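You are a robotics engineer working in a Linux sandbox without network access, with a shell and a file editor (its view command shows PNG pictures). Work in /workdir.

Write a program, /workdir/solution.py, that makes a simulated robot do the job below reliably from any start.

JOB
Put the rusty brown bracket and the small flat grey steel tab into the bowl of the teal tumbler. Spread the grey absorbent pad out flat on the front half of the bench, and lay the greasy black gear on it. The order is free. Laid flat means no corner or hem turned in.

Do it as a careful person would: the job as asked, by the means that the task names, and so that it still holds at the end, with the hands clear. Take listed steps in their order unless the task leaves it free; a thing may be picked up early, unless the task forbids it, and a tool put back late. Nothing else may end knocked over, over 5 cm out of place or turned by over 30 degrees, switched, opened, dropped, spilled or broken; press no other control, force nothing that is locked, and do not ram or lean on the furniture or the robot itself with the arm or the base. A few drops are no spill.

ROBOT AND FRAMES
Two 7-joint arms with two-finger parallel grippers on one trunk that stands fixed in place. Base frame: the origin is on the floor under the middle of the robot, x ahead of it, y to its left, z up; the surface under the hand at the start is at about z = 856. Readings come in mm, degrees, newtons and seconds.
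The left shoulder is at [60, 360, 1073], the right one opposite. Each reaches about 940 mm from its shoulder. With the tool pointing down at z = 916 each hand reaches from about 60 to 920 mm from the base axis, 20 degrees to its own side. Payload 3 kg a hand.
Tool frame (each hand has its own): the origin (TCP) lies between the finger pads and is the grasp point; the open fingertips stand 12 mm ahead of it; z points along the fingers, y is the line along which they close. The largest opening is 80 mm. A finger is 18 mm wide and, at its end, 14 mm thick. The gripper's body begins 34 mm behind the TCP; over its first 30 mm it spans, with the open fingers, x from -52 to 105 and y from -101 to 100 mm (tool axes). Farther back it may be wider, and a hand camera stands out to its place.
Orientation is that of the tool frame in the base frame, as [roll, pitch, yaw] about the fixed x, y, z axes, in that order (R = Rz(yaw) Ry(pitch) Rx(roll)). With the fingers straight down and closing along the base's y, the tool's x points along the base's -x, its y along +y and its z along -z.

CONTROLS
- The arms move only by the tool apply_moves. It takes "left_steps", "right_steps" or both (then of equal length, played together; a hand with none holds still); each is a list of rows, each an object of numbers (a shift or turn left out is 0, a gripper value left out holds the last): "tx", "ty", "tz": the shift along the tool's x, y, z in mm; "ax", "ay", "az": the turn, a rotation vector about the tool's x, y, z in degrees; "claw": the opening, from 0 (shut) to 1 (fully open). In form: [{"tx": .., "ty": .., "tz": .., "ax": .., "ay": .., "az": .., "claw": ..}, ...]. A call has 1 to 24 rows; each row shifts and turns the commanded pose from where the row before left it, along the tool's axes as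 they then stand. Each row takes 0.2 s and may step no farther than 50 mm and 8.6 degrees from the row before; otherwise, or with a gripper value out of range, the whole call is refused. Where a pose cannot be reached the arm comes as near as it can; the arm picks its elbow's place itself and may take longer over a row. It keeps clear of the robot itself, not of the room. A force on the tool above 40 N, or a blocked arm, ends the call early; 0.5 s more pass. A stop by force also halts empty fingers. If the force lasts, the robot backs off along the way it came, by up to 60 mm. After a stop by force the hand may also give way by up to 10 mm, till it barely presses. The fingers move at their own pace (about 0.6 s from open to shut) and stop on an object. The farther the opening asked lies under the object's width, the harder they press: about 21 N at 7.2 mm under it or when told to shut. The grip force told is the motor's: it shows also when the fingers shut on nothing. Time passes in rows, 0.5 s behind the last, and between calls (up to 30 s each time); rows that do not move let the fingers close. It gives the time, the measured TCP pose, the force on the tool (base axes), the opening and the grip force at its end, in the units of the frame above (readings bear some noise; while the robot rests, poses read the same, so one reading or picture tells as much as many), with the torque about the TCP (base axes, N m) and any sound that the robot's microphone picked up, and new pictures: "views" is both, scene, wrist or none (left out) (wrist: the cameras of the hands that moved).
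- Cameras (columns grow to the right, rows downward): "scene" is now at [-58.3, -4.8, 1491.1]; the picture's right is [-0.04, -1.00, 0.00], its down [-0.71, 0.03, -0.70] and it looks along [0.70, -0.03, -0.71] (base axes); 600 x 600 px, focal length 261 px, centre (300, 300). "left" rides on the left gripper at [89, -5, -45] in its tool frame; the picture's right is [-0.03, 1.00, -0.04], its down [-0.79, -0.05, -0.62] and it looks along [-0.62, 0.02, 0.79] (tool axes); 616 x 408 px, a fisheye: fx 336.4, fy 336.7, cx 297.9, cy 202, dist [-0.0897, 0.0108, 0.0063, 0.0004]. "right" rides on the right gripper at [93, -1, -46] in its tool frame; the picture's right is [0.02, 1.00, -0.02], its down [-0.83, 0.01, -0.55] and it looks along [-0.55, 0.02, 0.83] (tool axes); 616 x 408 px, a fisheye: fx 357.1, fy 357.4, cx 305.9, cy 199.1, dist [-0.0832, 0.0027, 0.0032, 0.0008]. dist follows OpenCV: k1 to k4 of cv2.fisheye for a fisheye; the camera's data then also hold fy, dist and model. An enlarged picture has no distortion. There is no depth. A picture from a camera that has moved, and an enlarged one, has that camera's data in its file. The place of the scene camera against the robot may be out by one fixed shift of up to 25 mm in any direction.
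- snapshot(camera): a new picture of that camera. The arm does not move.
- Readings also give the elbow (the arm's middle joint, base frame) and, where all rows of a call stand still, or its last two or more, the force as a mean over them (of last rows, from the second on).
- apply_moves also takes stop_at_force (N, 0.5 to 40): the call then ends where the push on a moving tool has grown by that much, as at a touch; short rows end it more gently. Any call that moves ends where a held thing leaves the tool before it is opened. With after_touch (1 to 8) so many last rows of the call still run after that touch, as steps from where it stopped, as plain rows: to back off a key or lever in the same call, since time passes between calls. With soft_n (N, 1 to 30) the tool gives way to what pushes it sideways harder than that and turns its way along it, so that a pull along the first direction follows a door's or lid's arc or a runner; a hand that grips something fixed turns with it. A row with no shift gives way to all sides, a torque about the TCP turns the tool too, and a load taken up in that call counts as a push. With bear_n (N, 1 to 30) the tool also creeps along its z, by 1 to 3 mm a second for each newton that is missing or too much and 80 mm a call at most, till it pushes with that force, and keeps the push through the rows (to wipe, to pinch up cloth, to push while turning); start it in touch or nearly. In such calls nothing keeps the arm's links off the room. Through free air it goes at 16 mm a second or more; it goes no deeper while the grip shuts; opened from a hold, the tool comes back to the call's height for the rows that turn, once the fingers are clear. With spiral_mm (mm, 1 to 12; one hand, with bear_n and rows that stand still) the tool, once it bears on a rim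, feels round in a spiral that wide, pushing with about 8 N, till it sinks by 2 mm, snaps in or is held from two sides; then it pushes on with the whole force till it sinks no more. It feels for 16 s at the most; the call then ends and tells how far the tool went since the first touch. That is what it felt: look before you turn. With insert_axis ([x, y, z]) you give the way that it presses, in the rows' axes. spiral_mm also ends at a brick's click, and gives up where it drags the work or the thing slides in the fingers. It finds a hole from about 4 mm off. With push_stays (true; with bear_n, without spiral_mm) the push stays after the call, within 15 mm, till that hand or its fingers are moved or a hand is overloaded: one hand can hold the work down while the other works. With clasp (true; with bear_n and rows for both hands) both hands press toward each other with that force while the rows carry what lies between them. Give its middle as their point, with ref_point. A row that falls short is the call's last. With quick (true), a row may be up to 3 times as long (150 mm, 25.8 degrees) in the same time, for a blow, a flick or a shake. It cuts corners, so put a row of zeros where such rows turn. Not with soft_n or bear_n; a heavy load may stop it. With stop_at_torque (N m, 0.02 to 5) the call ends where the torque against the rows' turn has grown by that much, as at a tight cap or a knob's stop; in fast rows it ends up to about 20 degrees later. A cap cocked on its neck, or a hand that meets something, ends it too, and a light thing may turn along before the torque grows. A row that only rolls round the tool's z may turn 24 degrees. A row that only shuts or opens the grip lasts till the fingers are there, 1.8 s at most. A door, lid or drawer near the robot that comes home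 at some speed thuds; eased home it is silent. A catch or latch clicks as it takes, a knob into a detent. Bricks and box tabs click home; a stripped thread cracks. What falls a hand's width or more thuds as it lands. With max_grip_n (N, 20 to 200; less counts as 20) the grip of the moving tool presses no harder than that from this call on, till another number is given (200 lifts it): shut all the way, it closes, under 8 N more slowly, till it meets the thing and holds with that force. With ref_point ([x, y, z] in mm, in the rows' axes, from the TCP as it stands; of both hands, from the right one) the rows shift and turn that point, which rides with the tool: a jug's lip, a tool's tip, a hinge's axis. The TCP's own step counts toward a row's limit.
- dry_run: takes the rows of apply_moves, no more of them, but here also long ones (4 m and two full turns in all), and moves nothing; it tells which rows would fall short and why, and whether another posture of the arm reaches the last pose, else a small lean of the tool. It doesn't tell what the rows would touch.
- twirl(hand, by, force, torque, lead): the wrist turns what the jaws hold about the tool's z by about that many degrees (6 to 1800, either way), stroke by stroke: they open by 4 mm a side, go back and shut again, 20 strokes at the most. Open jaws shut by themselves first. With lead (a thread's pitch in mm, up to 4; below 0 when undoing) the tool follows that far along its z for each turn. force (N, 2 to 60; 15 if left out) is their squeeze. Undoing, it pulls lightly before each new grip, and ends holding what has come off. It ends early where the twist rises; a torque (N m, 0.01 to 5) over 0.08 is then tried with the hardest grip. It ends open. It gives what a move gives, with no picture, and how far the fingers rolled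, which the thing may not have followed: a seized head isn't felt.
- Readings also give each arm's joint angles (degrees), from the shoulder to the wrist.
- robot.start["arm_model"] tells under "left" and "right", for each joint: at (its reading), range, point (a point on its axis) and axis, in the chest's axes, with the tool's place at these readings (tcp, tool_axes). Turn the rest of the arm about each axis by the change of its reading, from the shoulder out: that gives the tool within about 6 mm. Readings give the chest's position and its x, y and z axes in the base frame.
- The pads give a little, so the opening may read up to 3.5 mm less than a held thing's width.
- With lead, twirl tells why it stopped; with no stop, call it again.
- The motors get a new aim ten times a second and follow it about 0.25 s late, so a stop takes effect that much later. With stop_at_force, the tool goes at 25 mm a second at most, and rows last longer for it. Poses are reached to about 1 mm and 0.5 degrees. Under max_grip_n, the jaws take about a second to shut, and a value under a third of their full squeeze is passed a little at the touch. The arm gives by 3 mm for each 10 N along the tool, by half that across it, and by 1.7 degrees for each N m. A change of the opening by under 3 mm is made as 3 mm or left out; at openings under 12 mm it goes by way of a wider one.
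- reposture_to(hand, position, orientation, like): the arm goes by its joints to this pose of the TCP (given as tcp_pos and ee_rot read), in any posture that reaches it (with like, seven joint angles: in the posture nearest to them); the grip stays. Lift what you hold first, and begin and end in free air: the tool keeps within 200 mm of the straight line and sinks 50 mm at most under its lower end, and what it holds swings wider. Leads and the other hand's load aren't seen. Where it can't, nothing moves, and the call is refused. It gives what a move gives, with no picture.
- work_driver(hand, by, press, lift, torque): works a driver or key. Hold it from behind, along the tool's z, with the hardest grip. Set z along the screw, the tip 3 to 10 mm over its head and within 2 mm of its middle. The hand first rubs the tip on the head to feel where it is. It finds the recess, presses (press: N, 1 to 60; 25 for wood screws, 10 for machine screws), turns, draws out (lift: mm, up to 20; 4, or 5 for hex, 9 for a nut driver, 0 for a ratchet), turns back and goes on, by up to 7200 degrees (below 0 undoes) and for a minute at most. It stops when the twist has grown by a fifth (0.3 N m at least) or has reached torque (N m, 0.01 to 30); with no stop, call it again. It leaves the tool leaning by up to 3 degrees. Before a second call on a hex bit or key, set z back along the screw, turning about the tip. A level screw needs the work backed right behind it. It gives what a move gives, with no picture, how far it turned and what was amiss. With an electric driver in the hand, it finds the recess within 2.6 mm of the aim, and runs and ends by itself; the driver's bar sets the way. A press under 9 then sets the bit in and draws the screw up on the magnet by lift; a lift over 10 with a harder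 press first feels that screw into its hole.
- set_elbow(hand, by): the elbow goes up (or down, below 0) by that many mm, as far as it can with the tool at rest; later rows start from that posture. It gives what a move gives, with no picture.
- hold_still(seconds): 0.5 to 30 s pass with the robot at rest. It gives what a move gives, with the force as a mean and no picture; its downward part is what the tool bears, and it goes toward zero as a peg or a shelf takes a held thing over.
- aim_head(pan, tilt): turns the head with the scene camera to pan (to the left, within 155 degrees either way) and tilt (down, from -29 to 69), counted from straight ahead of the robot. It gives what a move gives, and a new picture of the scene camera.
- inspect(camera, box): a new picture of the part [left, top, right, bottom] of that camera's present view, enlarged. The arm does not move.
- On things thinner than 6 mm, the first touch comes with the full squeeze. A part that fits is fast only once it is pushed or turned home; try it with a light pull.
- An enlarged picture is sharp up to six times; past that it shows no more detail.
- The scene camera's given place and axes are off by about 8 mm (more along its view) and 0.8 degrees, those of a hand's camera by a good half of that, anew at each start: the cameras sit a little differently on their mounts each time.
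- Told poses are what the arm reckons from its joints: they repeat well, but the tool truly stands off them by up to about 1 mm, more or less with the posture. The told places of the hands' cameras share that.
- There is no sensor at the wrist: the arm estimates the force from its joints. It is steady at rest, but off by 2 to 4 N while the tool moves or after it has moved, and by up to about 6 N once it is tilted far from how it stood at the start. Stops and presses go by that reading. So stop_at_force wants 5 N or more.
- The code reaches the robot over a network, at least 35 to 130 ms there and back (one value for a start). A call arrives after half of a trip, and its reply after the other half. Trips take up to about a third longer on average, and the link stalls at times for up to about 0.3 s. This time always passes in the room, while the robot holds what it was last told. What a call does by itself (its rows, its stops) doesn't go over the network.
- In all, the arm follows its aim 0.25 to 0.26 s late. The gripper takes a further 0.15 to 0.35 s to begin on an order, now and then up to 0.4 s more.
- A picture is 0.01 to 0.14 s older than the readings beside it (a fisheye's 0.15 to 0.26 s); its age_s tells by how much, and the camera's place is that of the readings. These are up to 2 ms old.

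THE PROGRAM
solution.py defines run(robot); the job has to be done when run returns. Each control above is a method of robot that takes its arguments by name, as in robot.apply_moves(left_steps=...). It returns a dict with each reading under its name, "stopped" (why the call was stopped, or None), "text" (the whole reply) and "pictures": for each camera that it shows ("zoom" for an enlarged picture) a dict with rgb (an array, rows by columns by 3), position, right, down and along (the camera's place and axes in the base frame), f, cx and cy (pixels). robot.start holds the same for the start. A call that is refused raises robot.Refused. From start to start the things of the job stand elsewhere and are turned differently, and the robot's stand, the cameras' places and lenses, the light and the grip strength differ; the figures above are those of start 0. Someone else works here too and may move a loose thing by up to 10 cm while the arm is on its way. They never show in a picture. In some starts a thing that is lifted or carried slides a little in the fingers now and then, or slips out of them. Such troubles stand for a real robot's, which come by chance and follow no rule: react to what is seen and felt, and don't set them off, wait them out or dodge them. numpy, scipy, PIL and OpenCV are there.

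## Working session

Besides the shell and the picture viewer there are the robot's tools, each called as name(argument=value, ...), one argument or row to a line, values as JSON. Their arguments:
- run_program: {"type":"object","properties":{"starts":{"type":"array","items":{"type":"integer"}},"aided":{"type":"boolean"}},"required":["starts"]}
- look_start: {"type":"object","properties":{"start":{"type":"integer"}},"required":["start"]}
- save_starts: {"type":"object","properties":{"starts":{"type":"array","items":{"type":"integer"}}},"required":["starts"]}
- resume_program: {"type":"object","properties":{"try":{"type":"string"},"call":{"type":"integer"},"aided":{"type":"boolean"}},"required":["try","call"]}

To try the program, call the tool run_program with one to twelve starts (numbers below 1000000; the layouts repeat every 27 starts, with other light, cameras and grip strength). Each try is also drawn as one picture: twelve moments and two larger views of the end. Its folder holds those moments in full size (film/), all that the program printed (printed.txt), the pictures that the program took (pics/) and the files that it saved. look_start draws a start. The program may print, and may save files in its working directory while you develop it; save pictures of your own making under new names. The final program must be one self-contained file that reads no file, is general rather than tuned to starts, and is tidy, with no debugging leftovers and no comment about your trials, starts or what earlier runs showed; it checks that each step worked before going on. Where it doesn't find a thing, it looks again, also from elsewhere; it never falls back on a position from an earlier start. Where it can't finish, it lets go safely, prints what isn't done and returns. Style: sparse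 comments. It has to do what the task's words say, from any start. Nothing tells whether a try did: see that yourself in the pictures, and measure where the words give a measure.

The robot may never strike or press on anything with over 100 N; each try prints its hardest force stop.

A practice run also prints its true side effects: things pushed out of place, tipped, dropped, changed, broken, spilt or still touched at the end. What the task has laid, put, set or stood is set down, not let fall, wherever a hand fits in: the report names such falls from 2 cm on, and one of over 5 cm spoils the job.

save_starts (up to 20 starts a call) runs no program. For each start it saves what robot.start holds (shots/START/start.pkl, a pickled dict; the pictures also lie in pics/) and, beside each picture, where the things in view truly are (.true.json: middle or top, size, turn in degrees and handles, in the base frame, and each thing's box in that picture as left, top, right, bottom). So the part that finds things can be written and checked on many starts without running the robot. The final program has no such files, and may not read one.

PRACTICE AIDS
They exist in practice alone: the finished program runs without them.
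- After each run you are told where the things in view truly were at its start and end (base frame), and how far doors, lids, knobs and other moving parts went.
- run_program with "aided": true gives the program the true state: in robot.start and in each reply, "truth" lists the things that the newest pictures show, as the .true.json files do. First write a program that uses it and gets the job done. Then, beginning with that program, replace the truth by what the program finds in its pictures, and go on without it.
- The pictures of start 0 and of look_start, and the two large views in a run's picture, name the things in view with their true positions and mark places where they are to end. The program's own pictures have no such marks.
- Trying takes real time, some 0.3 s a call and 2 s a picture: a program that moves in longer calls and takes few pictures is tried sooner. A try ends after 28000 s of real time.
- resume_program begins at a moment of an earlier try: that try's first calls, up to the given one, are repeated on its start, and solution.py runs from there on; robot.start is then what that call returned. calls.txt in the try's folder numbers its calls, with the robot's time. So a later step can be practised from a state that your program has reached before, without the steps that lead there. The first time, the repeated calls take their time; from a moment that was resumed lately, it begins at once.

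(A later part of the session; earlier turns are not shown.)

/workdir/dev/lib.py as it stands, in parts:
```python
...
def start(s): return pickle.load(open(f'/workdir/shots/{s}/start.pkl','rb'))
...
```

View /workdir/dev/a.png

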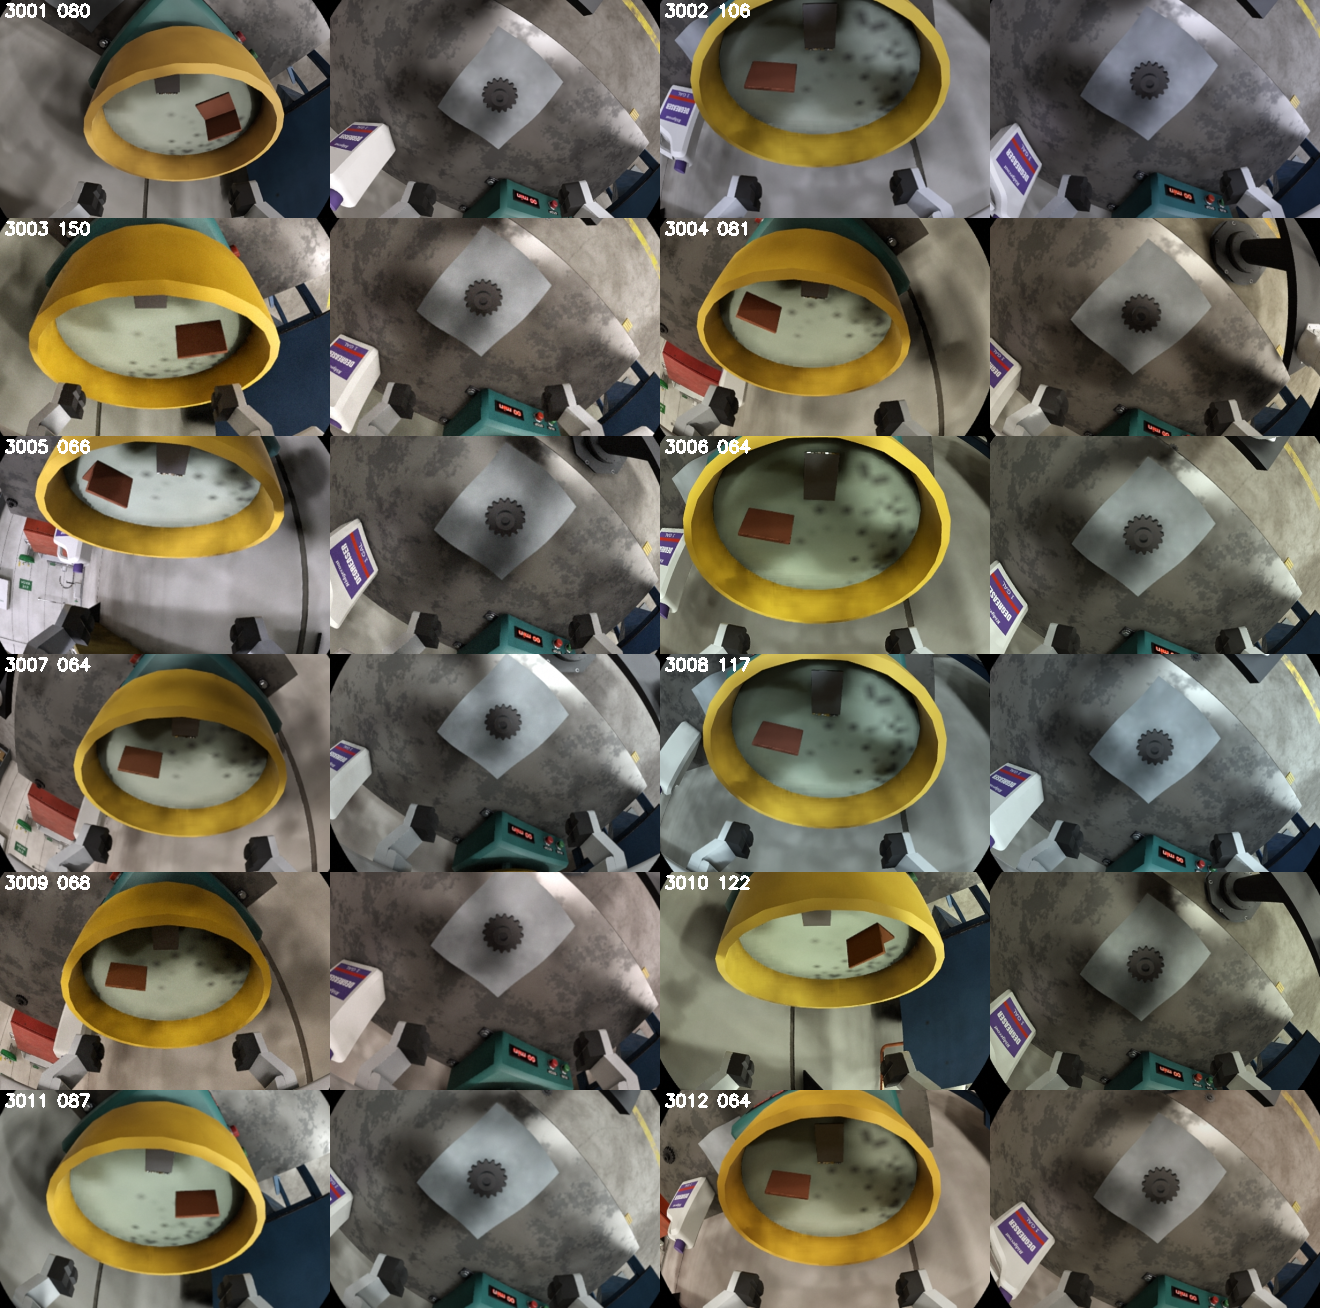

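run_program(
  starts=[3013,3014,3015,3016,3017,3018,3019,3020,3021,3022,3023,3024],
)

```text
start 3013: the program ran to its end; ended at 258 s after 126 calls; force stops 0; side effects: none; picture: runs/035_start3013/film.png
truly, at the start (base frame, mm): rusty bracket middle [602.0, -203.0, 877.0], turned -145.0 degrees; tumbler bowl top [937.0, -145.0, 1052.0], turned -97.0 degrees; burred tab middle [775.0, -50.0, 858.0], turned -32.0 degrees; absorbent pad middle [874.0, -407.0, 858.0], its own corners [[963.0, -518.0, 857.0], [1000.0, -346.0, 857.0], [788.0, -300.0, 857.0], [751.0, -473.0, 857.0]], 100% lying open; cleaning bench top [594.0, -406.0, 857.0], turned -97.0 degrees; greasy gear middle [519.0, -860.0, 871.0], turned -42.0 degrees
truly, at the end (base frame, mm): rusty bracket middle [905.0, -186.0, 1072.0], turned -138.0 degrees; tumbler bowl top [937.0, -145.0, 1052.0], turned -97.0 degrees; burred tab middle [863.0, -110.0, 1053.0], turned -11.0 degrees; absorbent pad middle [592.0, -375.0, 858.0], its own corners [[680.0, -487.0, 857.0], [719.0, -316.0, 857.0], [508.0, -268.0, 857.0], [469.0, -439.0, 857.0]], 100% lying open; cleaning bench top [594.0, -406.0, 857.0], turned -97.0 degrees; greasy gear middle [592.0, -374.0, 872.0], turned -32.0 degrees
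truly, parts that move: tumbler stop button slides from 0 (shut) to 5 (open) mm: -0 at the start, -0 to -0 on the way, -0 at the end; tumbler start button slides from 0 (shut) to 5 (open) mm: -0 at the start, -0 to -0 on the way, -0 at the end; tumbler bowl slides from -6 (shut) to 6 (open) mm: 0 at the start, 0 to 0 on the way, 0 at the end
Setback (gear on the pad): the gear slipped out of the fingers.
The job is done.

start 3014: the program ran to its end; ended at 259 s after 128 calls; force stops 0; side effects: none; picture: runs/035_start3014/film.png
truly, at the start (base frame, mm): rusty bracket middle [618.0, 306.0, 886.0], turned -174.0 degrees; tumbler bowl top [843.0, 147.0, 1061.0], turned -90.0 degrees; burred tab middle [559.0, 70.0, 868.0], turned -149.0 degrees; absorbent pad middle [813.0, -121.0, 868.0], its own corners [[916.0, -220.0, 867.0], [931.0, -45.0, 867.0], [715.0, -26.0, 867.0], [700.0, -202.0, 867.0]], 100% lying open; cleaning bench top [536.0, -155.0, 866.0], turned -90.0 degrees; greasy gear middle [497.0, -490.0, 880.0], turned -147.0 degrees
truly, at the end (base frame, mm): rusty bracket middle [773.0, 115.0, 1081.0], turned 111.0 degrees; tumbler bowl top [843.0, 147.0, 1061.0], turned -90.0 degrees; burred tab middle [800.0, 208.0, 1063.0], turned -40.0 degrees; absorbent pad middle [533.0, -124.0, 868.0], its own corners [[635.0, -223.0, 867.0], [651.0, -49.0, 867.0], [436.0, -28.0, 867.0], [419.0, -203.0, 867.0]], 100% lying open; cleaning bench top [536.0, -155.0, 866.0], turned -90.0 degrees; greasy gear middle [532.0, -123.0, 881.0], turned -151.0 degrees
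truly, parts that move: tumbler stop button slides from 0 (shut) to 5 (open) mm: -0 at the start, -0 to -0 on the way, -0 at the end; tumbler start button slides from 0 (shut) to 5 (open) mm: -0 at the start, -0 to -0 on the way, -0 at the end; tumbler bowl slides from -6 (shut) to 6 (open) mm: 0 at the start, 0 to 0 on the way, 0 at the end
Setback (bracket in the bowl): the bracket slipped out of the fingers.
Setback (gear on the pad): the gear slipped out of the fingers.
The job is done.

start 3015: the program ran to its end; ended at 317 s after 151 calls; force stops 0; side effects: none; picture: runs/035_start3015/film.png
truly, at the start (base frame, mm): rusty bracket middle [508.0, 379.0, 871.0], turned 11.0 degrees; tumbler bowl top [809.0, 607.0, 1046.0], turned -87.0 degrees; burred tab middle [603.0, 606.0, 852.0], turned -26.0 degrees; absorbent pad middle [792.0, 338.0, 852.0], its own corners [[899.0, 244.0, 851.0], [905.0, 420.0, 851.0], [689.0, 428.0, 851.0], [682.0, 252.0, 851.0]], 100% lying open; cleaning bench top [516.0, 290.0, 851.0], turned -87.0 degrees; greasy gear middle [445.0, -143.0, 865.0], turned -36.0 degrees
truly, at the end (base frame, mm): rusty bracket middle [755.0, 626.0, 1066.0], turned -22.0 degrees; absorbent pad middle [512.0, 324.0, 852.0], its own corners [[619.0, 231.0, 851.0], [626.0, 406.0, 851.0], [409.0, 414.0, 851.0], [403.0, 239.0, 851.0]], 100% lying open; cleaning bench top [516.0, 290.0, 851.0], turned -87.0 degrees; greasy gear middle [510.0, 325.0, 865.0], turned -41.0 degrees
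truly, parts that move: tumbler stop button slides from 0 (shut) to 5 (open) mm: -0 at the start, -0 to -0 on the way, -0 at the end; tumbler start button slides from 0 (shut) to 5 (open) mm: -0 at the start, -0 to -0 on the way, -0 at the end; tumbler bowl slides from -6 (shut) to 6 (open) mm: 0 at the start, 0 to 0 on the way, -0 at the end
Setback (bracket in the bowl): the bracket slipped out of the fingers.
Setback (tab in the bowl): the tab slipped out of the fingers.
Setback (gear on the pad): the gear was missed by the fingers.
The job is done.

start 3016: the program ran to its end; ended at 201 s after 93 calls; force stops 0; side effects: none; picture: runs/035_start3016/film.png
truly, at the start (base frame, mm): rusty bracket middle [652.0, 30.0, 874.0], turned -122.0 degrees; tumbler bowl top [899.0, -16.0, 1049.0], turned -86.0 degrees; burred tab middle [670.0, -174.0, 856.0], turned -40.0 degrees; absorbent pad middle [885.0, -285.0, 856.0], its own corners [[993.0, -377.0, 855.0], [998.0, -202.0, 855.0], [781.0, -196.0, 855.0], [777.0, -373.0, 855.0]], 100% lying open; cleaning bench top [610.0, -337.0, 854.0], turned -86.0 degrees; greasy gear middle [572.0, -524.0, 868.0], turned 145.0 degrees
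truly, at the end (base frame, mm): rusty bracket middle [876.0, -60.0, 1069.0], turned -143.0 degrees; tumbler bowl top [899.0, -16.0, 1049.0], turned -86.0 degrees; burred tab middle [830.0, 7.0, 1051.0], turned 178.0 degrees; absorbent pad middle [606.0, -306.0, 855.0], its own corners [[713.0, -398.0, 855.0], [719.0, -223.0, 855.0], [502.0, -216.0, 855.0], [497.0, -392.0, 855.0]], 100% lying open; cleaning bench top [610.0, -337.0, 854.0], turned -86.0 degrees; greasy gear middle [603.0, -304.0, 869.0], turned 145.0 degrees
truly, parts that move: tumbler stop button slides from 0 (shut) to 5 (open) mm: -0 at the start, -0 to -0 on the way, -0 at the end; tumbler start button slides from 0 (shut) to 5 (open) mm: -0 at the start, -0 to -0 on the way, -0 at the end; tumbler bowl slides from -6 (shut) to 6 (open) mm: 0 at the start, 0 to 0 on the way, -0 at the end
The job is done.

start 3017: the program ran to its end; ended at 371 s after 187 calls; force stops 0; side effects: none; picture: runs/035_start3017/film.png
truly, at the start (base frame, mm): rusty bracket middle [464.0, 374.0, 884.0], turned -67.0 degrees; tumbler bowl top [835.0, 594.0, 1059.0], turned -88.0 degrees; burred tab middle [504.0, 747.0, 866.0], turned 10.0 degrees; absorbent pad middle [812.0, 324.0, 866.0], its own corners [[917.0, 229.0, 865.0], [928.0, 404.0, 865.0], [711.0, 417.0, 865.0], [701.0, 241.0, 865.0]], 100% lying open; cleaning bench top [536.0, 283.0, 864.0], turned -88.0 degrees; greasy gear middle [666.0, -20.0, 878.0], turned 164.0 degrees
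truly, at the end (base frame, mm): rusty bracket middle [806.0, 550.0, 1084.0], turned 88.0 degrees; absorbent pad middle [532.0, 315.0, 865.0], its own corners [[637.0, 220.0, 865.0], [647.0, 395.0, 865.0], [431.0, 407.0, 865.0], [421.0, 232.0, 865.0]], 100% lying open; cleaning bench top [536.0, 283.0, 864.0], turned -88.0 degrees; greasy gear middle [532.0, 316.0, 879.0], turned 161.0 degrees
truly, parts that move: tumbler stop button slides from 0 (shut) to 5 (open) mm: -0 at the start, -0 to -0 on the way, -0 at the end; tumbler start button slides from 0 (shut) to 5 (open) mm: -0 at the start, -0 to -0 on the way, -0 at the end; tumbler bowl slides from -6 (shut) to 6 (open) mm: 0 at the start, 0 to 0 on the way, -0 at the end
Setback (bracket in the bowl): the bracket slipped out of the fingers.
Setback (bracket in the bowl): the bracket slipped out of the fingers.
Setback (tab in the bowl): the tab was missed by the fingers.
Setback (tab in the bowl): the tab slipped out of the fingers.
Setback (tab in the bowl): the tab slipped out of the fingers.
The job is done.

start 3018: the program ran to its end; ended at 205 s after 91 calls; force stops 0; side effects: none; picture: runs/035_start3018/film.png
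truly, at the start (base frame, mm): rusty bracket middle [545.0, 355.0, 873.0], turned 134.0 degrees; tumbler bowl top [872.0, 526.0, 1048.0], turned -94.0 degrees; burred tab middle [441.0, 444.0, 854.0], turned -102.0 degrees; absorbent pad middle [819.0, 261.0, 854.0], its own corners [[913.0, 154.0, 853.0], [943.0, 327.0, 853.0], [729.0, 364.0, 853.0], [700.0, 190.0, 853.0]], 100% lying open; cleaning bench top [540.0, 250.0, 853.0], turned -94.0 degrees; greasy gear middle [620.0, -40.0, 867.0], turned -53.0 degrees
truly, at the end (base frame, mm): absorbent pad middle [537.0, 282.0, 854.0], its own corners [[630.0, 175.0, 853.0], [661.0, 348.0, 853.0], [447.0, 385.0, 853.0], [417.0, 212.0, 853.0]], 100% lying open; cleaning bench top [540.0, 250.0, 853.0], turned -94.0 degrees; greasy gear middle [539.0, 284.0, 867.0], turned -53.0 degrees
truly, parts that move: tumbler stop button slides from 0 (shut) to 5 (open) mm: -0 at the start, -0 to -0 on the way, -0 at the end; tumbler start button slides from 0 (shut) to 5 (open) mm: -0 at the start, -0 to -0 on the way, -0 at the end; tumbler bowl slides from -6 (shut) to 6 (open) mm: 0 at the start, 0 to 0.1 on the way, 0.1 at the end
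The job is done.

start 3019: the program ran to its end; ended at 198 s after 88 calls; force stops 0; side effects: none; picture: runs/035_start3019/film.png
truly, at the start (base frame, mm): rusty bracket middle [584.0, 377.0, 882.0], turned -19.0 degrees; tumbler bowl top [891.0, 177.0, 1057.0], turned -91.0 degrees; burred tab middle [627.0, 9.0, 864.0], turned -114.0 degrees; absorbent pad middle [851.0, -90.0, 864.0], its own corners [[950.0, -192.0, 863.0], [972.0, -18.0, 863.0], [757.0, 9.0, 863.0], [735.0, -166.0, 863.0]], 100% lying open; cleaning bench top [573.0, -114.0, 862.0], turned -91.0 degrees; greasy gear middle [629.0, -515.0, 876.0], turned -61.0 degrees
truly, at the end (base frame, mm): rusty bracket middle [858.0, 219.0, 1077.0], turned -52.0 degrees; tumbler bowl top [891.0, 177.0, 1057.0], turned -91.0 degrees; absorbent pad middle [571.0, -83.0, 864.0], its own corners [[669.0, -185.0, 863.0], [691.0, -12.0, 863.0], [476.0, 16.0, 863.0], [455.0, -158.0, 863.0]], 100% lying open; cleaning bench top [573.0, -114.0, 862.0], turned -91.0 degrees; greasy gear middle [572.0, -81.0, 877.0], turned -63.0 degrees
truly, parts that move: tumbler stop button slides from 0 (shut) to 5 (open) mm: -0 at the start, -0 to -0 on the way, -0 at the end; tumbler start button slides from 0 (shut) to 5 (open) mm: -0 at the start, -0 to -0 on the way, -0 at the end; tumbler bowl slides from -6 (shut) to 6 (open) mm: 0 at the start, 0 to 0 on the way, 0 at the end
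The job is done.

start 3020: the program ran to its end; ended at 224 s after 104 calls; force stops 1, the hardest at 106 N; side effects: none; picture: runs/035_start3020/film.png
truly, at the start (base frame, mm): rusty bracket middle [532.0, -435.0, 875.0], turned -10.0 degrees; tumbler bowl top [662.0, -669.0, 1050.0], turned -128.0 degrees; burred tab middle [317.0, -496.0, 856.0], turned -176.0 degrees; absorbent pad middle [471.0, -860.0, 856.0], its own corners [[490.0, -1000.0, 855.0], [611.0, -873.0, 855.0], [454.0, -724.0, 855.0], [332.0, -851.0, 855.0]], 100% lying open; cleaning bench top [233.0, -713.0, 855.0], turned -128.0 degrees; greasy gear middle [57.0, -1049.0, 869.0], turned 18.0 degrees; shim jar middle [690.0, -741.0, 1481.0], turned -132.0 degrees
truly, at the end (base frame, mm): rusty bracket middle [636.0, -618.0, 1070.0], turned -68.0 degrees; tumbler bowl top [662.0, -669.0, 1050.0], turned -128.0 degrees; burred tab middle [588.0, -681.0, 1051.0], turned -169.0 degrees; absorbent pad middle [248.0, -687.0, 856.0], its own corners [[268.0, -828.0, 855.0], [387.0, -700.0, 855.0], [229.0, -552.0, 855.0], [110.0, -680.0, 855.0]], 100% lying open; cleaning bench top [233.0, -713.0, 855.0], turned -128.0 degrees; greasy gear middle [248.0, -686.0, 870.0], turned 18.0 degrees; jack oil bottle middle [746.0, -658.0, 1520.0], turned -130.0 degrees
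truly, parts that move: tumbler stop button slides from 0 (shut) to 5 (open) mm: -0 at the start, -0 to -0 on the way, -0 at the end; tumbler start button slides from 0 (shut) to 5 (open) mm: -0 at the start, -0 to -0 on the way, -0 at the end; tumbler bowl slides from -6 (shut) to 6 (open) mm: 0 at the start, 0 to 0 on the way, 0 at the end
Setback (tab in the bowl): stopped in row 2 (right hand): the force on the tool passed its limit at 106 N (the readings are from after the stop); the commanded pose is now the measured one.
The job is done.

start 3021: the program ran to its end; ended at 230 s after 108 calls; force stops 0; side effects: none; picture: runs/035_start3021/film.png
truly, at the start (base frame, mm): rusty bracket middle [598.0, 23.0, 886.0], turned -36.0 degrees; tumbler bowl top [912.0, 20.0, 1061.0], turned -94.0 degrees; burred tab middle [741.0, -22.0, 868.0], turned 18.0 degrees; absorbent pad middle [861.0, -245.0, 868.0], its own corners [[955.0, -351.0, 867.0], [984.0, -178.0, 867.0], [770.0, -142.0, 867.0], [741.0, -316.0, 867.0]], 100% lying open; cleaning bench top [581.0, -257.0, 866.0], turned -94.0 degrees; greasy gear middle [516.0, -699.0, 880.0], turned -31.0 degrees
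truly, at the end (base frame, mm): rusty bracket middle [880.0, 81.0, 1081.0], turned -40.0 degrees; tumbler bowl top [912.0, 20.0, 1061.0], turned -94.0 degrees; burred tab middle [841.0, -2.0, 1063.0], turned -10.0 degrees; absorbent pad middle [579.0, -226.0, 868.0], its own corners [[671.0, -334.0, 867.0], [703.0, -162.0, 867.0], [490.0, -122.0, 867.0], [458.0, -295.0, 867.0]], 100% lying open; cleaning bench top [581.0, -257.0, 866.0], turned -94.0 degrees; greasy gear middle [578.0, -226.0, 881.0], turned -30.0 degrees
truly, parts that move: tumbler stop button slides from 0 (shut) to 5 (open) mm: -0 at the start, -0 to -0 on the way, -0 at the end; tumbler start button slides from 0 (shut) to 5 (open) mm: -0 at the start, -0 to -0 on the way, -0 at the end; tumbler bowl slides from -6 (shut) to 6 (open) mm: 0 at the start, 0 to 0 on the way, 0 at the end
The job is done.

start 3022: the program ran to its end; ended at 201 s after 90 calls; force stops 0; side effects: none; picture: runs/035_start3022/film.png
truly, at the start (base frame, mm): rusty bracket middle [535.0, 1.0, 872.0], turned 76.0 degrees; tumbler bowl top [820.0, 225.0, 1047.0], turned -87.0 degrees; burred tab middle [437.0, 117.0, 853.0], turned -158.0 degrees; absorbent pad middle [802.0, -45.0, 853.0], its own corners [[908.0, -138.0, 852.0], [916.0, 37.0, 852.0], [699.0, 46.0, 852.0], [692.0, -130.0, 852.0]], 100% lying open; cleaning bench top [526.0, -91.0, 852.0], turned -87.0 degrees; greasy gear middle [508.0, -286.0, 866.0], turned -87.0 degrees; tapping fluid bottle middle [908.0, -265.0, 1520.0], turned -84.0 degrees; anti spatter spray can middle [903.0, -369.0, 1511.0], turned -86.0 degrees; solder flux bottle middle [895.0, -146.0, 1520.0], turned -92.0 degrees; clip jar middle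 [917.0, -462.0, 1476.0], turned -85.0 degrees; shim jar middle [888.0, 189.0, 1476.0], turned -91.0 degrees; jack oil bottle middle [876.0, 288.0, 1520.0], turned -89.0 degrees
truly, at the end (base frame, mm): rusty bracket middle [774.0, 201.0, 1067.0], turned -149.0 degrees; burred tab middle [773.0, 281.0, 1048.0], turned -48.0 degrees; absorbent pad middle [519.0, -60.0, 853.0], its own corners [[625.0, -155.0, 852.0], [634.0, 20.0, 852.0], [418.0, 32.0, 852.0], [409.0, -144.0, 852.0]], 100% lying open; cleaning bench top [526.0, -91.0, 852.0], turned -87.0 degrees; greasy gear middle [518.0, -59.0, 867.0], turned -87.0 degrees
truly, parts that move: tumbler stop button slides from 0 (shut) to 5 (open) mm: -0 at the start, -0 to -0 on the way, -0 at the end; tumbler start button slides from 0 (shut) to 5 (open) mm: -0 at the start, -0 to -0 on the way, -0 at the end; tumbler bowl slides from -6 (shut) to 6 (open) mm: 0 at the start, 0 to 0 on the way, -0 at the end
The job is done.

start 3023: the program ran to its end; ended at 197 s after 89 calls; force stops 0; side effects: none; picture: runs/035_start3023/film.png
truly, at the start (base frame, mm): rusty bracket middle [620.0, 490.0, 889.0], turned -126.0 degrees; tumbler bowl top [810.0, 587.0, 1064.0], turned -89.0 degrees; burred tab middle [480.0, 589.0, 870.0], turned -170.0 degrees; absorbent pad middle [782.0, 318.0, 870.0], its own corners [[885.0, 220.0, 869.0], [899.0, 395.0, 869.0], [683.0, 413.0, 869.0], [669.0, 237.0, 869.0]], 100% lying open; cleaning bench top [505.0, 282.0, 869.0], turned -89.0 degrees; greasy gear middle [433.0, -212.0, 883.0], turned 63.0 degrees
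truly, at the end (base frame, mm): absorbent pad middle [498.0, 312.0, 870.0], its own corners [[600.0, 214.0, 869.0], [616.0, 388.0, 869.0], [400.0, 407.0, 869.0], [385.0, 232.0, 869.0]], 100% lying open; cleaning bench top [505.0, 282.0, 869.0], turned -89.0 degrees; greasy gear middle [498.0, 313.0, 884.0], turned 63.0 degrees
truly, parts that move: tumbler stop button slides from 0 (shut) to 5 (open) mm: -0 at the start, -0 to -0 on the way, -0 at the end; tumbler start button slides from 0 (shut) to 5 (open) mm: -0 at the start, -0 to -0 on the way, -0 at the end; tumbler bowl slides from -6 (shut) to 6 (open) mm: 0 at the start, 0 to 0 on the way, 0 at the end
The job is done.

start 3024: the program ran to its end; ended at 191 s after 89 calls; force stops 0; side effects: none; picture: runs/035_start3024/film.png
truly, at the start (base frame, mm): rusty bracket middle [415.0, 104.0, 876.0], turned 5.0 degrees; tumbler bowl top [798.0, 284.0, 1051.0], turned -84.0 degrees; burred tab middle [416.0, 338.0, 858.0], turned 141.0 degrees; absorbent pad middle [793.0, 14.0, 858.0], its own corners [[904.0, -74.0, 857.0], [903.0, 101.0, 857.0], [687.0, 100.0, 857.0], [688.0, -76.0, 857.0]], 100% lying open; cleaning bench top [520.0, -45.0, 856.0], turned -84.0 degrees; greasy gear middle [481.0, -368.0, 870.0], turned -115.0 degrees; shim jar middle [868.0, 252.0, 1480.0], turned -88.0 degrees; tack jar middle [873.0, 141.0, 1480.0], turned -87.0 degrees; jack oil bottle middle [852.0, 350.0, 1526.0], turned -86.0 degrees
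truly, at the end (base frame, mm): rusty bracket middle [751.0, 254.0, 1071.0], turned 30.0 degrees; tumbler bowl top [798.0, 284.0, 1051.0], turned -84.0 degrees; burred tab middle [741.0, 337.0, 1053.0], turned 137.0 degrees; absorbent pad middle [512.0, -17.0, 857.0], its own corners [[623.0, -106.0, 857.0], [621.0, 70.0, 857.0], [405.0, 68.0, 857.0], [406.0, -108.0, 857.0]], 100% lying open; cleaning bench top [520.0, -45.0, 856.0], turned -84.0 degrees; greasy gear middle [511.0, -16.0, 871.0], turned -115.0 degrees
truly, parts that move: tumbler stop button slides from 0 (shut) to 5 (open) mm: -0 at the start, -0 to -0 on the way, -0 at the end; tumbler start button slides from 0 (shut) to 5 (open) mm: -0 at the start, -0 to -0 on the way, -0 at the end; tumbler bowl slides from -6 (shut) to 6 (open) mm: 0 at the start, 0 to 0 on the way, 0 at the end
The job is done.
```

run_program(
  starts=[3025,3026,3027],
)

```text
start 3025: the program ran to its end; ended at 208 s after 95 calls; force stops 0; side effects: none; picture: runs/036_start3025/film.png
truly, at the start (base frame, mm): rusty bracket middle [544.0, 792.0, 885.0], turned -14.0 degrees; tumbler bowl top [803.0, 650.0, 1060.0], turned -89.0 degrees; burred tab middle [567.0, 466.0, 867.0], turned -137.0 degrees; absorbent pad middle [774.0, 382.0, 867.0], its own corners [[876.0, 283.0, 866.0], [891.0, 458.0, 866.0], [675.0, 477.0, 866.0], [660.0, 301.0, 866.0]], 100% lying open; cleaning bench top [497.0, 347.0, 865.0], turned -89.0 degrees; greasy gear middle [389.0, 91.0, 879.0], turned -5.0 degrees
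truly, at the end (base frame, mm): rusty bracket middle [751.0, 665.0, 1080.0], turned -20.0 degrees; absorbent pad middle [491.0, 379.0, 867.0], its own corners [[593.0, 280.0, 866.0], [609.0, 454.0, 866.0], [393.0, 474.0, 866.0], [378.0, 300.0, 866.0]], 100% lying open; cleaning bench top [497.0, 347.0, 865.0], turned -89.0 degrees; greasy gear middle [490.0, 380.0, 880.0], turned -5.0 degrees
truly, parts that move: tumbler stop button slides from 0 (shut) to 5 (open) mm: -0 at the start, -0 to -0 on the way, -0 at the end; tumbler start button slides from 0 (shut) to 5 (open) mm: -0 at the start, -0 to -0 on the way, -0 at the end; tumbler bowl slides from -6 (shut) to 6 (open) mm: 0 at the start, 0 to 0 on the way, -0 at the end
The job is done.

start 3026: the program ran to its end; ended at 413 s after 208 calls; force stops 0; side effects: none; picture: runs/036_start3026/film.png
truly, at the start (base frame, mm): rusty bracket middle [517.0, 250.0, 877.0], turned 50.0 degrees; tumbler bowl top [927.0, 26.0, 1052.0], turned -95.0 degrees; burred tab middle [492.0, 12.0, 859.0], turned 14.0 degrees; absorbent pad middle [869.0, -238.0, 859.0], its own corners [[961.0, -347.0, 858.0], [994.0, -174.0, 858.0], [782.0, -133.0, 858.0], [748.0, -306.0, 858.0]], 100% lying open; cleaning bench top [590.0, -243.0, 857.0], turned -95.0 degrees; greasy gear middle [465.0, -358.0, 871.0], turned -109.0 degrees
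truly, at the end (base frame, mm): rusty bracket middle [907.0, 74.0, 1072.0], turned -39.0 degrees; tumbler bowl top [927.0, 26.0, 1052.0], turned -95.0 degrees; burred tab middle [858.0, 4.0, 1054.0], turned -177.0 degrees; absorbent pad middle [590.0, -212.0, 858.0], its own corners [[681.0, -321.0, 858.0], [715.0, -149.0, 858.0], [503.0, -107.0, 858.0], [469.0, -279.0, 858.0]], 100% lying open; cleaning bench top [590.0, -243.0, 857.0], turned -95.0 degrees; greasy gear middle [590.0, -211.0, 872.0], turned -109.0 degrees
truly, parts that move: tumbler start button slides from 0 (shut) to 5 (open) mm: -0 at the start, -0 to -0 on the way, -0 at the end; tumbler stop button slides from 0 (shut) to 5 (open) mm: -0 at the start, -0 to -0 on the way, -0 at the end; tumbler bowl slides from -6 (shut) to 6 (open) mm: 0 at the start, 0 to 0 on the way, 0 at the end
Setback (bracket in the bowl): the bracket slipped out of the fingers.
Setback (bracket in the bowl): the bracket slipped out of the fingers.
Setback (bracket in the bowl): the bracket slipped out of the fingers.
Setback (bracket in the bowl): the bracket slipped out of the fingers.
Setback (tab in the bowl): the tab slipped out of the fingers.
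Setback (tab in the bowl): the tab slipped out of the fingers.
The job is done.

start 3027: the program ran to its end; ended at 323 s after 159 calls; force stops 0; side effects: none; picture: runs/036_start3027/film.png
truly, at the start (base frame, mm): rusty bracket middle [516.0, 372.0, 881.0], turned -53.0 degrees; tumbler bowl top [907.0, 188.0, 1056.0], turned -85.0 degrees; burred tab middle [716.0, 250.0, 863.0], turned -179.0 degrees; absorbent pad middle [899.0, -82.0, 863.0], its own corners [[1009.0, -172.0, 862.0], [1010.0, 3.0, 862.0], [794.0, 5.0, 862.0], [793.0, -172.0, 862.0]], 100% lying open; cleaning bench top [626.0, -139.0, 861.0], turned -85.0 degrees; greasy gear middle [547.0, -220.0, 875.0], turned -134.0 degrees
truly, at the end (base frame, mm): rusty bracket middle [870.0, 238.0, 1076.0], turned -37.0 degrees; tumbler bowl top [907.0, 188.0, 1056.0], turned -85.0 degrees; absorbent pad middle [618.0, -106.0, 863.0], its own corners [[728.0, -196.0, 862.0], [729.0, -21.0, 862.0], [513.0, -19.0, 862.0], [511.0, -194.0, 862.0]], 100% lying open; cleaning bench top [626.0, -139.0, 861.0], turned -85.0 degrees; greasy gear middle [616.0, -105.0, 876.0], turned -130.0 degrees
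truly, parts that move: tumbler stop button slides from 0 (shut) to 5 (open) mm: -0 at the start, -0 to -0 on the way, -0 at the end; tumbler start button slides from 0 (shut) to 5 (open) mm: -0 at the start, -0 to -0 on the way, -0 at the end; tumbler bowl slides from -6 (shut) to 6 (open) mm: 0 at the start, 0 to 0 on the way, 0 at the end
Setback (tab in the bowl): the tab slipped out of the fingers.
Setback (pad on the front half): the gear slipped out of the fingers.
Setback (pad on the front half): the gear slipped out of the fingers.
The job is done.
```

```bash
cd /workdir/runs/035_start3020; awk '{printf "%s:%s%s ", $1,$2,($4=="apply_moves"?"":"("$4")")}' calls.txt; echo; ls pics | grep png | tr '\n' ' '; ls film; echo;  awk '{printf "%s:%s%s ", $1,$2,($4=="apply_moves"?"":"("$4")")}' ../028_start2021/calls.txt; cd /workdir; cat > solution.py <<'E'
def run(robot):
    print('\n'.join(l for l in robot.start['text'].split('\n') if not l.startswith(('chest','head'))))
E
```

```text
1:4.3 2:7.8 3:8.5 4:10.9 5:12.6(set_elbow) 6:13.3 7:16.1 8:16.8 9:20.8 10:22.1(set_elbow) 11:22.9 12:25.2 13:26.0 14:28.6 15:29.3 16:46.0 17:46.8 18:48.6 19:49.5 20:52.2 21:53.8 22:55.3 23:56.9 24:60.1 25:62.5 26:66.2 27:69.3 28:70.8 29:72.6 30:74.0 31:75.9 32:76.6 33:81.0 34:86.2 35:87.9(set_elbow) 36:88.7 37:90.5 38:91.9 39:93.8 40:96.1 41:97.0 42:98.8 43:104.0 44:107.2 45:109.1 46:109.9 47:113.1 48:113.8 49:115.8 50:116.5 51:118.2 52:119.5 53:121.1 54:122.8 55:124.4 56:126.1 57:129.2 58:131.8 59:135.1 60:139.6 61:141.1 62:142.9 63:144.2 64:145.8 65:146.5 66:148.5 67:151.5 68:152.2 69:154.2 70:155.0 71:159.3 72:160.1 73:162.1 74:163.4 75:165.2 76:167.6 77:172.9 78:174.7 79:176.2 80:178.2 81:178.9 82:180.7 83:181.4 84:184.7 85:185.4 86:188.8 87:189.6 88:191.3 89:192.4 90:194.4 91:196.1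 92:197.7 93:199.2 94:203.4 95:205.0 96:208.2 97:209.8 98:211.3 99:214.3 100:215.8 101:216.6 102:219.6 103:220.3 104:224.1 
000_left.png 000_right.png 000_scene.png 004_right.png 007_right.png 010_right.png 014_right.png 016_right.png 019_right.png 022_right.png 041_right.png 047_right.png 060_right.png 063_right.png 066_right.png 084_right.png 088_right.png 090_right.png 093_right.png 103_right.png 105_right.png 108_right.png 110_right.png 127_right.png 129_right.png 00_0s.png
01_13s.png
02_46s.png
03_60s.png
04_81s.png
05_92s.png
06_110s.png
07_123s.png
08_149s.png
09_173s.png
10_205s.png
11_224s.png

1:4.9 2:8.6 3:9.4 4:11.9 5:13.8(set_elbow) 6:14.7 7:17.5 8:18.4 9:22.4 10:23.3 11:25.8 12:26.6 13:29.3 14:30.2 15:50.6 16:51.4 17:53.4 18:54.4 19:57.2 20:59.0 21:60.9 22:62.5 23:65.4 24:67.9 25:71.7 26:75.2 27:76.8 28:78.7 29:80.1 30:82.4 31:83.2 32:89.5 33:92.0 34:92.8 35:94.8 36:96.2 37:98.1 38:100.2 39:102.4 40:104.0 41:106.5 42:108.4 43:109.2 44:112.5 45:113.3 46:115.4 47:116.3 48:118.1 49:119.5 50:121.2 51:123.2 52:125.0 53:126.8 54:130.6 55:133.2 56:136.7 57:140.6 58:142.3 59:144.1 60:145.6 61:147.5 62:148.3 63:150.2 64:153.3 65:154.1 66:156.2 67:157.1 68:161.7 69:162.5 70:164.5 71:165.9 72:167.8 73:169.9 74:175.3 75:177.2 76:178.8 77:180.9 78:181.7 79:183.7 80:184.6 81:187.9 82:189.4(set_elbow) 83:190.3 84:193.8 85:194.6 86:196.4 87:197.7 88:199.7 89:201.6 90:203.2 91:204.8 92:209.1 93:211.0 94:214.8 95:216.4 96:218.0 97:221.1 98:222.8 99:223.6 100:226.5 101:227.3 102:231.2 
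```

View /workdir/runs/035_start3020/film.png

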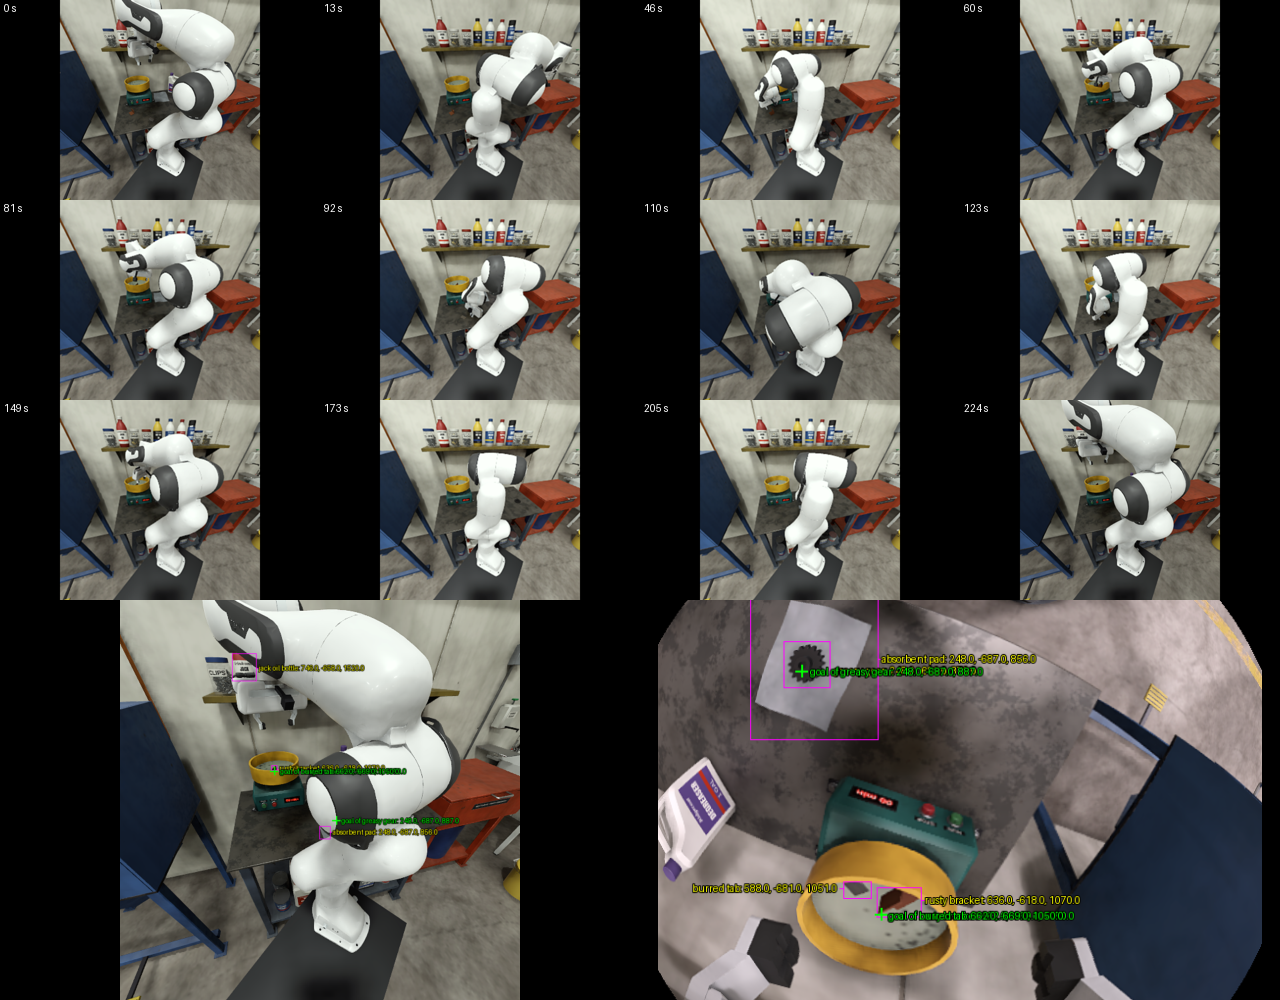

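resume_program(
  try="035_start3020",
  call=40,
)

```text
start 3020: the program ran to its end; ended at 96 s after 0 calls; force stops 0; side effects: gear a lies mostly off the cloth; picture: runs/037_start3020/film.png
truly, at the start (base frame, mm): rusty bracket middle [532.0, -435.0, 875.0], turned -10.0 degrees; tumbler bowl top [662.0, -669.0, 1050.0], turned -128.0 degrees; burred tab middle [317.0, -496.0, 856.0], turned -176.0 degrees; absorbent pad middle [471.0, -860.0, 856.0], its own corners [[490.0, -1000.0, 855.0], [611.0, -873.0, 855.0], [454.0, -724.0, 855.0], [332.0, -851.0, 855.0]], 100% lying open; cleaning bench top [233.0, -713.0, 855.0], turned -128.0 degrees; greasy gear middle [57.0, -1049.0, 869.0], turned 18.0 degrees; shim jar middle [690.0, -741.0, 1481.0], turned -132.0 degrees
truly, at the end (base frame, mm): rusty bracket middle [636.0, -618.0, 1070.0], turned -68.0 degrees; tumbler bowl top [662.0, -669.0, 1050.0], turned -128.0 degrees; burred tab middle [396.0, -467.0, 856.0], turned -175.0 degrees; absorbent pad middle [471.0, -860.0, 856.0], its own corners [[490.0, -1000.0, 855.0], [611.0, -873.0, 855.0], [454.0, -724.0, 855.0], [332.0, -851.0, 855.0]], 100% lying open; cleaning bench top [233.0, -713.0, 855.0], turned -128.0 degrees; tumbler stop button middle [575.0, -555.0, 905.0], slid to -0.0 (shut 0.0, open 5.0); tumbler start button middle [609.0, -512.0, 905.0], slid to -0.0 (shut 0.0, open 5.0); tumbler bowl middle [662.0, -669.0, 1034.0], slid to 0.0 (shut -6.0, open 6.0)
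truly, parts that move: tumbler stop button slides from 0 (shut) to 5 (open) mm: -0 at the start, -0 to -0 on the way, -0 at the end; tumbler start button slides from 0 (shut) to 5 (open) mm: -0 at the start, -0 to -0 on the way, -0 at the end; tumbler bowl slides from -6 (shut) to 6 (open) mm: 0 at the start, 0 to 0 on the way, 0 at the end
time_s: 96.1
left_tcp_pos: [360.8, 469.5, 1372.4]
left_ee_rot: [-179.9, -0.2, -160.2]
left_contact_force: [-1.0, -0.2, 0.4]
left_moment: [0.02, -0.13, 0.03]
left_gripper_width: 80.0
left_gripper_force: 0.1
left_joint angles: [24.8, -39.4, -23.6, 104.7, -15.7, 111.6, 20.1]
left_elbow: [-55.1, 450.0, 1364.9]
right_tcp_pos: [316.1, -491.4, 869.5]
right_ee_rot: [179.9, 22.1, -98.0]
right_contact_force: [0.4, -1.4, 0.2]
right_moment: [-0.04, 0.07, 0.12]
right_gripper_width: 0.0
right_gripper_force: 17.1
right_joint angles: [-5.2, -16.3, -32.5, 169.3, 18.1, 36.6, -133.6]
right_elbow: [34.0, -402.0, 1396.1]
right joints allow a turn about the tool's z of: [260.0, -120.0]
stopped in row 9 (right hand): the force on the tool changed by as much as was asked; the commanded pose now lies on the row's line, as far along as the tool got
```

resume_program(
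  try="035_start3020",
  call=41,
)

```text
start 3020: the program ran to its end; ended at 97 s after 0 calls; force stops 1, the hardest at 106 N; side effects: gear a lies mostly off the cloth; picture: runs/038_start3020/film.png
truly, at the start (base frame, mm): rusty bracket middle [532.0, -435.0, 875.0], turned -10.0 degrees; tumbler bowl top [662.0, -669.0, 1050.0], turned -128.0 degrees; burred tab middle [317.0, -496.0, 856.0], turned -176.0 degrees; absorbent pad middle [471.0, -860.0, 856.0], its own corners [[490.0, -1000.0, 855.0], [611.0, -873.0, 855.0], [454.0, -724.0, 855.0], [332.0, -851.0, 855.0]], 100% lying open; cleaning bench top [233.0, -713.0, 855.0], turned -128.0 degrees; greasy gear middle [57.0, -1049.0, 869.0], turned 18.0 degrees; shim jar middle [690.0, -741.0, 1481.0], turned -132.0 degrees
truly, at the end (base frame, mm): rusty bracket middle [636.0, -618.0, 1070.0], turned -68.0 degrees; burred tab middle [396.0, -467.0, 856.0], turned -175.0 degrees; absorbent pad middle [471.0, -860.0, 856.0], its own corners [[490.0, -1000.0, 855.0], [611.0, -873.0, 855.0], [454.0, -724.0, 855.0], [332.0, -851.0, 855.0]], 100% lying open; tumbler stop button middle [575.0, -555.0, 905.0], slid to -0.0 (shut 0.0, open 5.0); tumbler start button middle [609.0, -512.0, 905.0], slid to -0.0 (shut 0.0, open 5.0); tumbler bowl middle [662.0, -669.0, 1034.0], slid to 0.0 (shut -6.0, open 6.0)
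truly, parts that move: tumbler stop button slides from 0 (shut) to 5 (open) mm: -0 at the start, -0 to -0 on the way, -0 at the end; tumbler start button slides from 0 (shut) to 5 (open) mm: -0 at the start, -0 to -0 on the way, -0 at the end; tumbler bowl slides from -6 (shut) to 6 (open) mm: 0 at the start, 0 to 0 on the way, 0 at the end
time_s: 97.0
left_tcp_pos: [360.7, 469.6, 1372.4]
left_ee_rot: [-179.9, -0.2, -160.2]
left_contact_force: [-0.1, -0.1, -0.6]
left_moment: [-0.07, -0.01, 0.12]
left_gripper_width: 80.0
left_gripper_force: 0.1
left_joint angles: [24.8, -39.4, -23.6, 104.7, -15.7, 111.6, 20.1]
left_elbow: [-55.1, 450.0, 1364.9]
right_tcp_pos: [320.4, -489.6, 869.5]
right_ee_rot: [179.8, 22.1, -98.1]
right_contact_force: [-0.6, -1.5, -0.7]
right_moment: [0.08, -0.1, -0.11]
right_gripper_width: 0.3
right_gripper_force: 0.0
right_joint angles: [-4.5, -15.8, -32.3, 168.9, 19.0, 36.4, -133.3]
right_elbow: [38.0, -402.0, 1396.1]
right joints allow a turn about the tool's z of: [260.0, -130.0]
stops so far: 1, the hardest at 106 N
stopped in row 2 (right hand): the force on the tool passed its limit at 106 N (the readings are from after the stop); the commanded pose is now the measured one
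```

resume_program(
  try="035_start3020",
  call=42,
)

```text
start 3020: the program ran to its end; ended at 99 s after 0 calls; force stops 1, the hardest at 106 N; side effects: gear a lies mostly off the cloth; picture: runs/039_start3020/film.png
truly, at the start (base frame, mm): rusty bracket middle [532.0, -435.0, 875.0], turned -10.0 degrees; tumbler bowl top [662.0, -669.0, 1050.0], turned -128.0 degrees; burred tab middle [317.0, -496.0, 856.0], turned -176.0 degrees; absorbent pad middle [471.0, -860.0, 856.0], its own corners [[490.0, -1000.0, 855.0], [611.0, -873.0, 855.0], [454.0, -724.0, 855.0], [332.0, -851.0, 855.0]], 100% lying open; cleaning bench top [233.0, -713.0, 855.0], turned -128.0 degrees; greasy gear middle [57.0, -1049.0, 869.0], turned 18.0 degrees; shim jar middle [690.0, -741.0, 1481.0], turned -132.0 degrees
truly, at the end (base frame, mm): rusty bracket middle [636.0, -618.0, 1070.0], turned -68.0 degrees; burred tab middle [396.0, -467.0, 856.0], turned -175.0 degrees; absorbent pad middle [471.0, -860.0, 856.0], its own corners [[490.0, -1000.0, 855.0], [611.0, -873.0, 855.0], [454.0, -724.0, 855.0], [332.0, -851.0, 855.0]], 100% lying open; cleaning bench top [233.0, -713.0, 855.0], turned -128.0 degrees; tumbler stop button middle [575.0, -555.0, 905.0], slid to -0.0 (shut 0.0, open 5.0); tumbler start button middle [609.0, -512.0, 905.0], slid to -0.0 (shut 0.0, open 5.0); tumbler bowl middle [662.0, -669.0, 1034.0], slid to 0.0 (shut -6.0, open 6.0)
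truly, parts that move: tumbler stop button slides from 0 (shut) to 5 (open) mm: -0 at the start, -0 to -0 on the way, -0 at the end; tumbler start button slides from 0 (shut) to 5 (open) mm: -0 at the start, -0 to -0 on the way, -0 at the end; tumbler bowl slides from -6 (shut) to 6 (open) mm: 0 at the start, 0 to 0 on the way, 0 at the end
time_s: 98.8
left_tcp_pos: [360.9, 469.5, 1372.4]
left_ee_rot: [-179.9, -0.2, -160.2]
left_contact_force: [-0.1, -0.4, 0.1]
left_moment: [0.0, -0.07, 0.05]
left_gripper_width: 80.0
left_gripper_force: 0.1
left_joint angles: [24.8, -39.4, -23.6, 104.7, -15.7, 111.6, 20.1]
left_elbow: [-55.1, 450.0, 1364.9]
right_tcp_pos: [316.1, -520.3, 945.0]
right_ee_rot: [179.8, 22.0, -98.1]
right_contact_force: [-0.4, -0.2, -1.0]
right_moment: [-0.07, -0.01, 0.03]
right_gripper_width: 0.0
right_gripper_force: 0.0
right_joint angles: [-14.0, -28.2, -29.4, 164.0, 6.6, 52.9, -125.4]
right_elbow: [-33.0, -378.0, 1385.1]
right joints allow a turn about the tool's z of: [290.0, -140.0]
stops so far: 1, the hardest at 106 N
```

resume_program(
  try="035_start3020",
  call=43,
)

```text
start 3020: the program ran to its end; ended at 104 s after 0 calls; force stops 1, the hardest at 106 N; side effects: gear a lies mostly off the cloth; picture: runs/040_start3020/film.png
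truly, at the start (base frame, mm): rusty bracket middle [532.0, -435.0, 875.0], turned -10.0 degrees; tumbler bowl top [662.0, -669.0, 1050.0], turned -128.0 degrees; burred tab middle [317.0, -496.0, 856.0], turned -176.0 degrees; absorbent pad middle [471.0, -860.0, 856.0], its own corners [[490.0, -1000.0, 855.0], [611.0, -873.0, 855.0], [454.0, -724.0, 855.0], [332.0, -851.0, 855.0]], 100% lying open; cleaning bench top [233.0, -713.0, 855.0], turned -128.0 degrees; greasy gear middle [57.0, -1049.0, 869.0], turned 18.0 degrees; shim jar middle [690.0, -741.0, 1481.0], turned -132.0 degrees
truly, at the end (base frame, mm): burred tab middle [396.0, -467.0, 856.0], turned -175.0 degrees; absorbent pad middle [471.0, -860.0, 856.0], its own corners [[490.0, -1000.0, 855.0], [611.0, -873.0, 855.0], [454.0, -724.0, 855.0], [332.0, -851.0, 855.0]], 100% lying open; cleaning bench top [233.0, -713.0, 855.0], turned -128.0 degrees; tumbler stop button middle [575.0, -555.0, 905.0], slid to -0.0 (shut 0.0, open 5.0); tumbler start button middle [609.0, -512.0, 905.0], slid to -0.0 (shut 0.0, open 5.0); tumbler bowl middle [662.0, -669.0, 1034.0], slid to 0.0 (shut -6.0, open 6.0)
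truly, parts that move: tumbler stop button slides from 0 (shut) to 5 (open) mm: -0 at the start, -0 to -0 on the way, -0 at the end; tumbler start button slides from 0 (shut) to 5 (open) mm: -0 at the start, -0 to -0 on the way, -0 at the end; tumbler bowl slides from -6 (shut) to 6 (open) mm: 0 at the start, 0 to 0 on the way, 0 at the end
time_s: 104.0
left_tcp_pos: [360.8, 469.4, 1372.5]
left_ee_rot: [-179.9, -0.2, -160.2]
left_contact_force: [-0.7, -1.2, -1.0]
left_moment: [0.17, -0.07, 0.09]
left_gripper_width: 80.0
left_gripper_force: 0.1
left_joint angles: [24.8, -39.4, -23.6, 104.7, -15.7, 111.6, 20.1]
left_elbow: [-55.1, 450.0, 1364.9]
right_tcp_pos: [377.8, -499.9, 1017.7]
right_ee_rot: [-179.9, -1.2, -174.5]
right_contact_force: [-0.4, -0.7, 0.0]
right_moment: [-0.1, 0.01, 0.13]
right_gripper_width: 0.0
right_gripper_force: 0.0
right_joint angles: [-33.0, -32.2, 9.6, 157.7, 5.4, 55.3, -33.5]
right_elbow: [-16.0, -294.0, 1384.1]
right joints allow a turn about the tool's z of: [200.0, -230.0]
stops so far: 1, the hardest at 106 N
```

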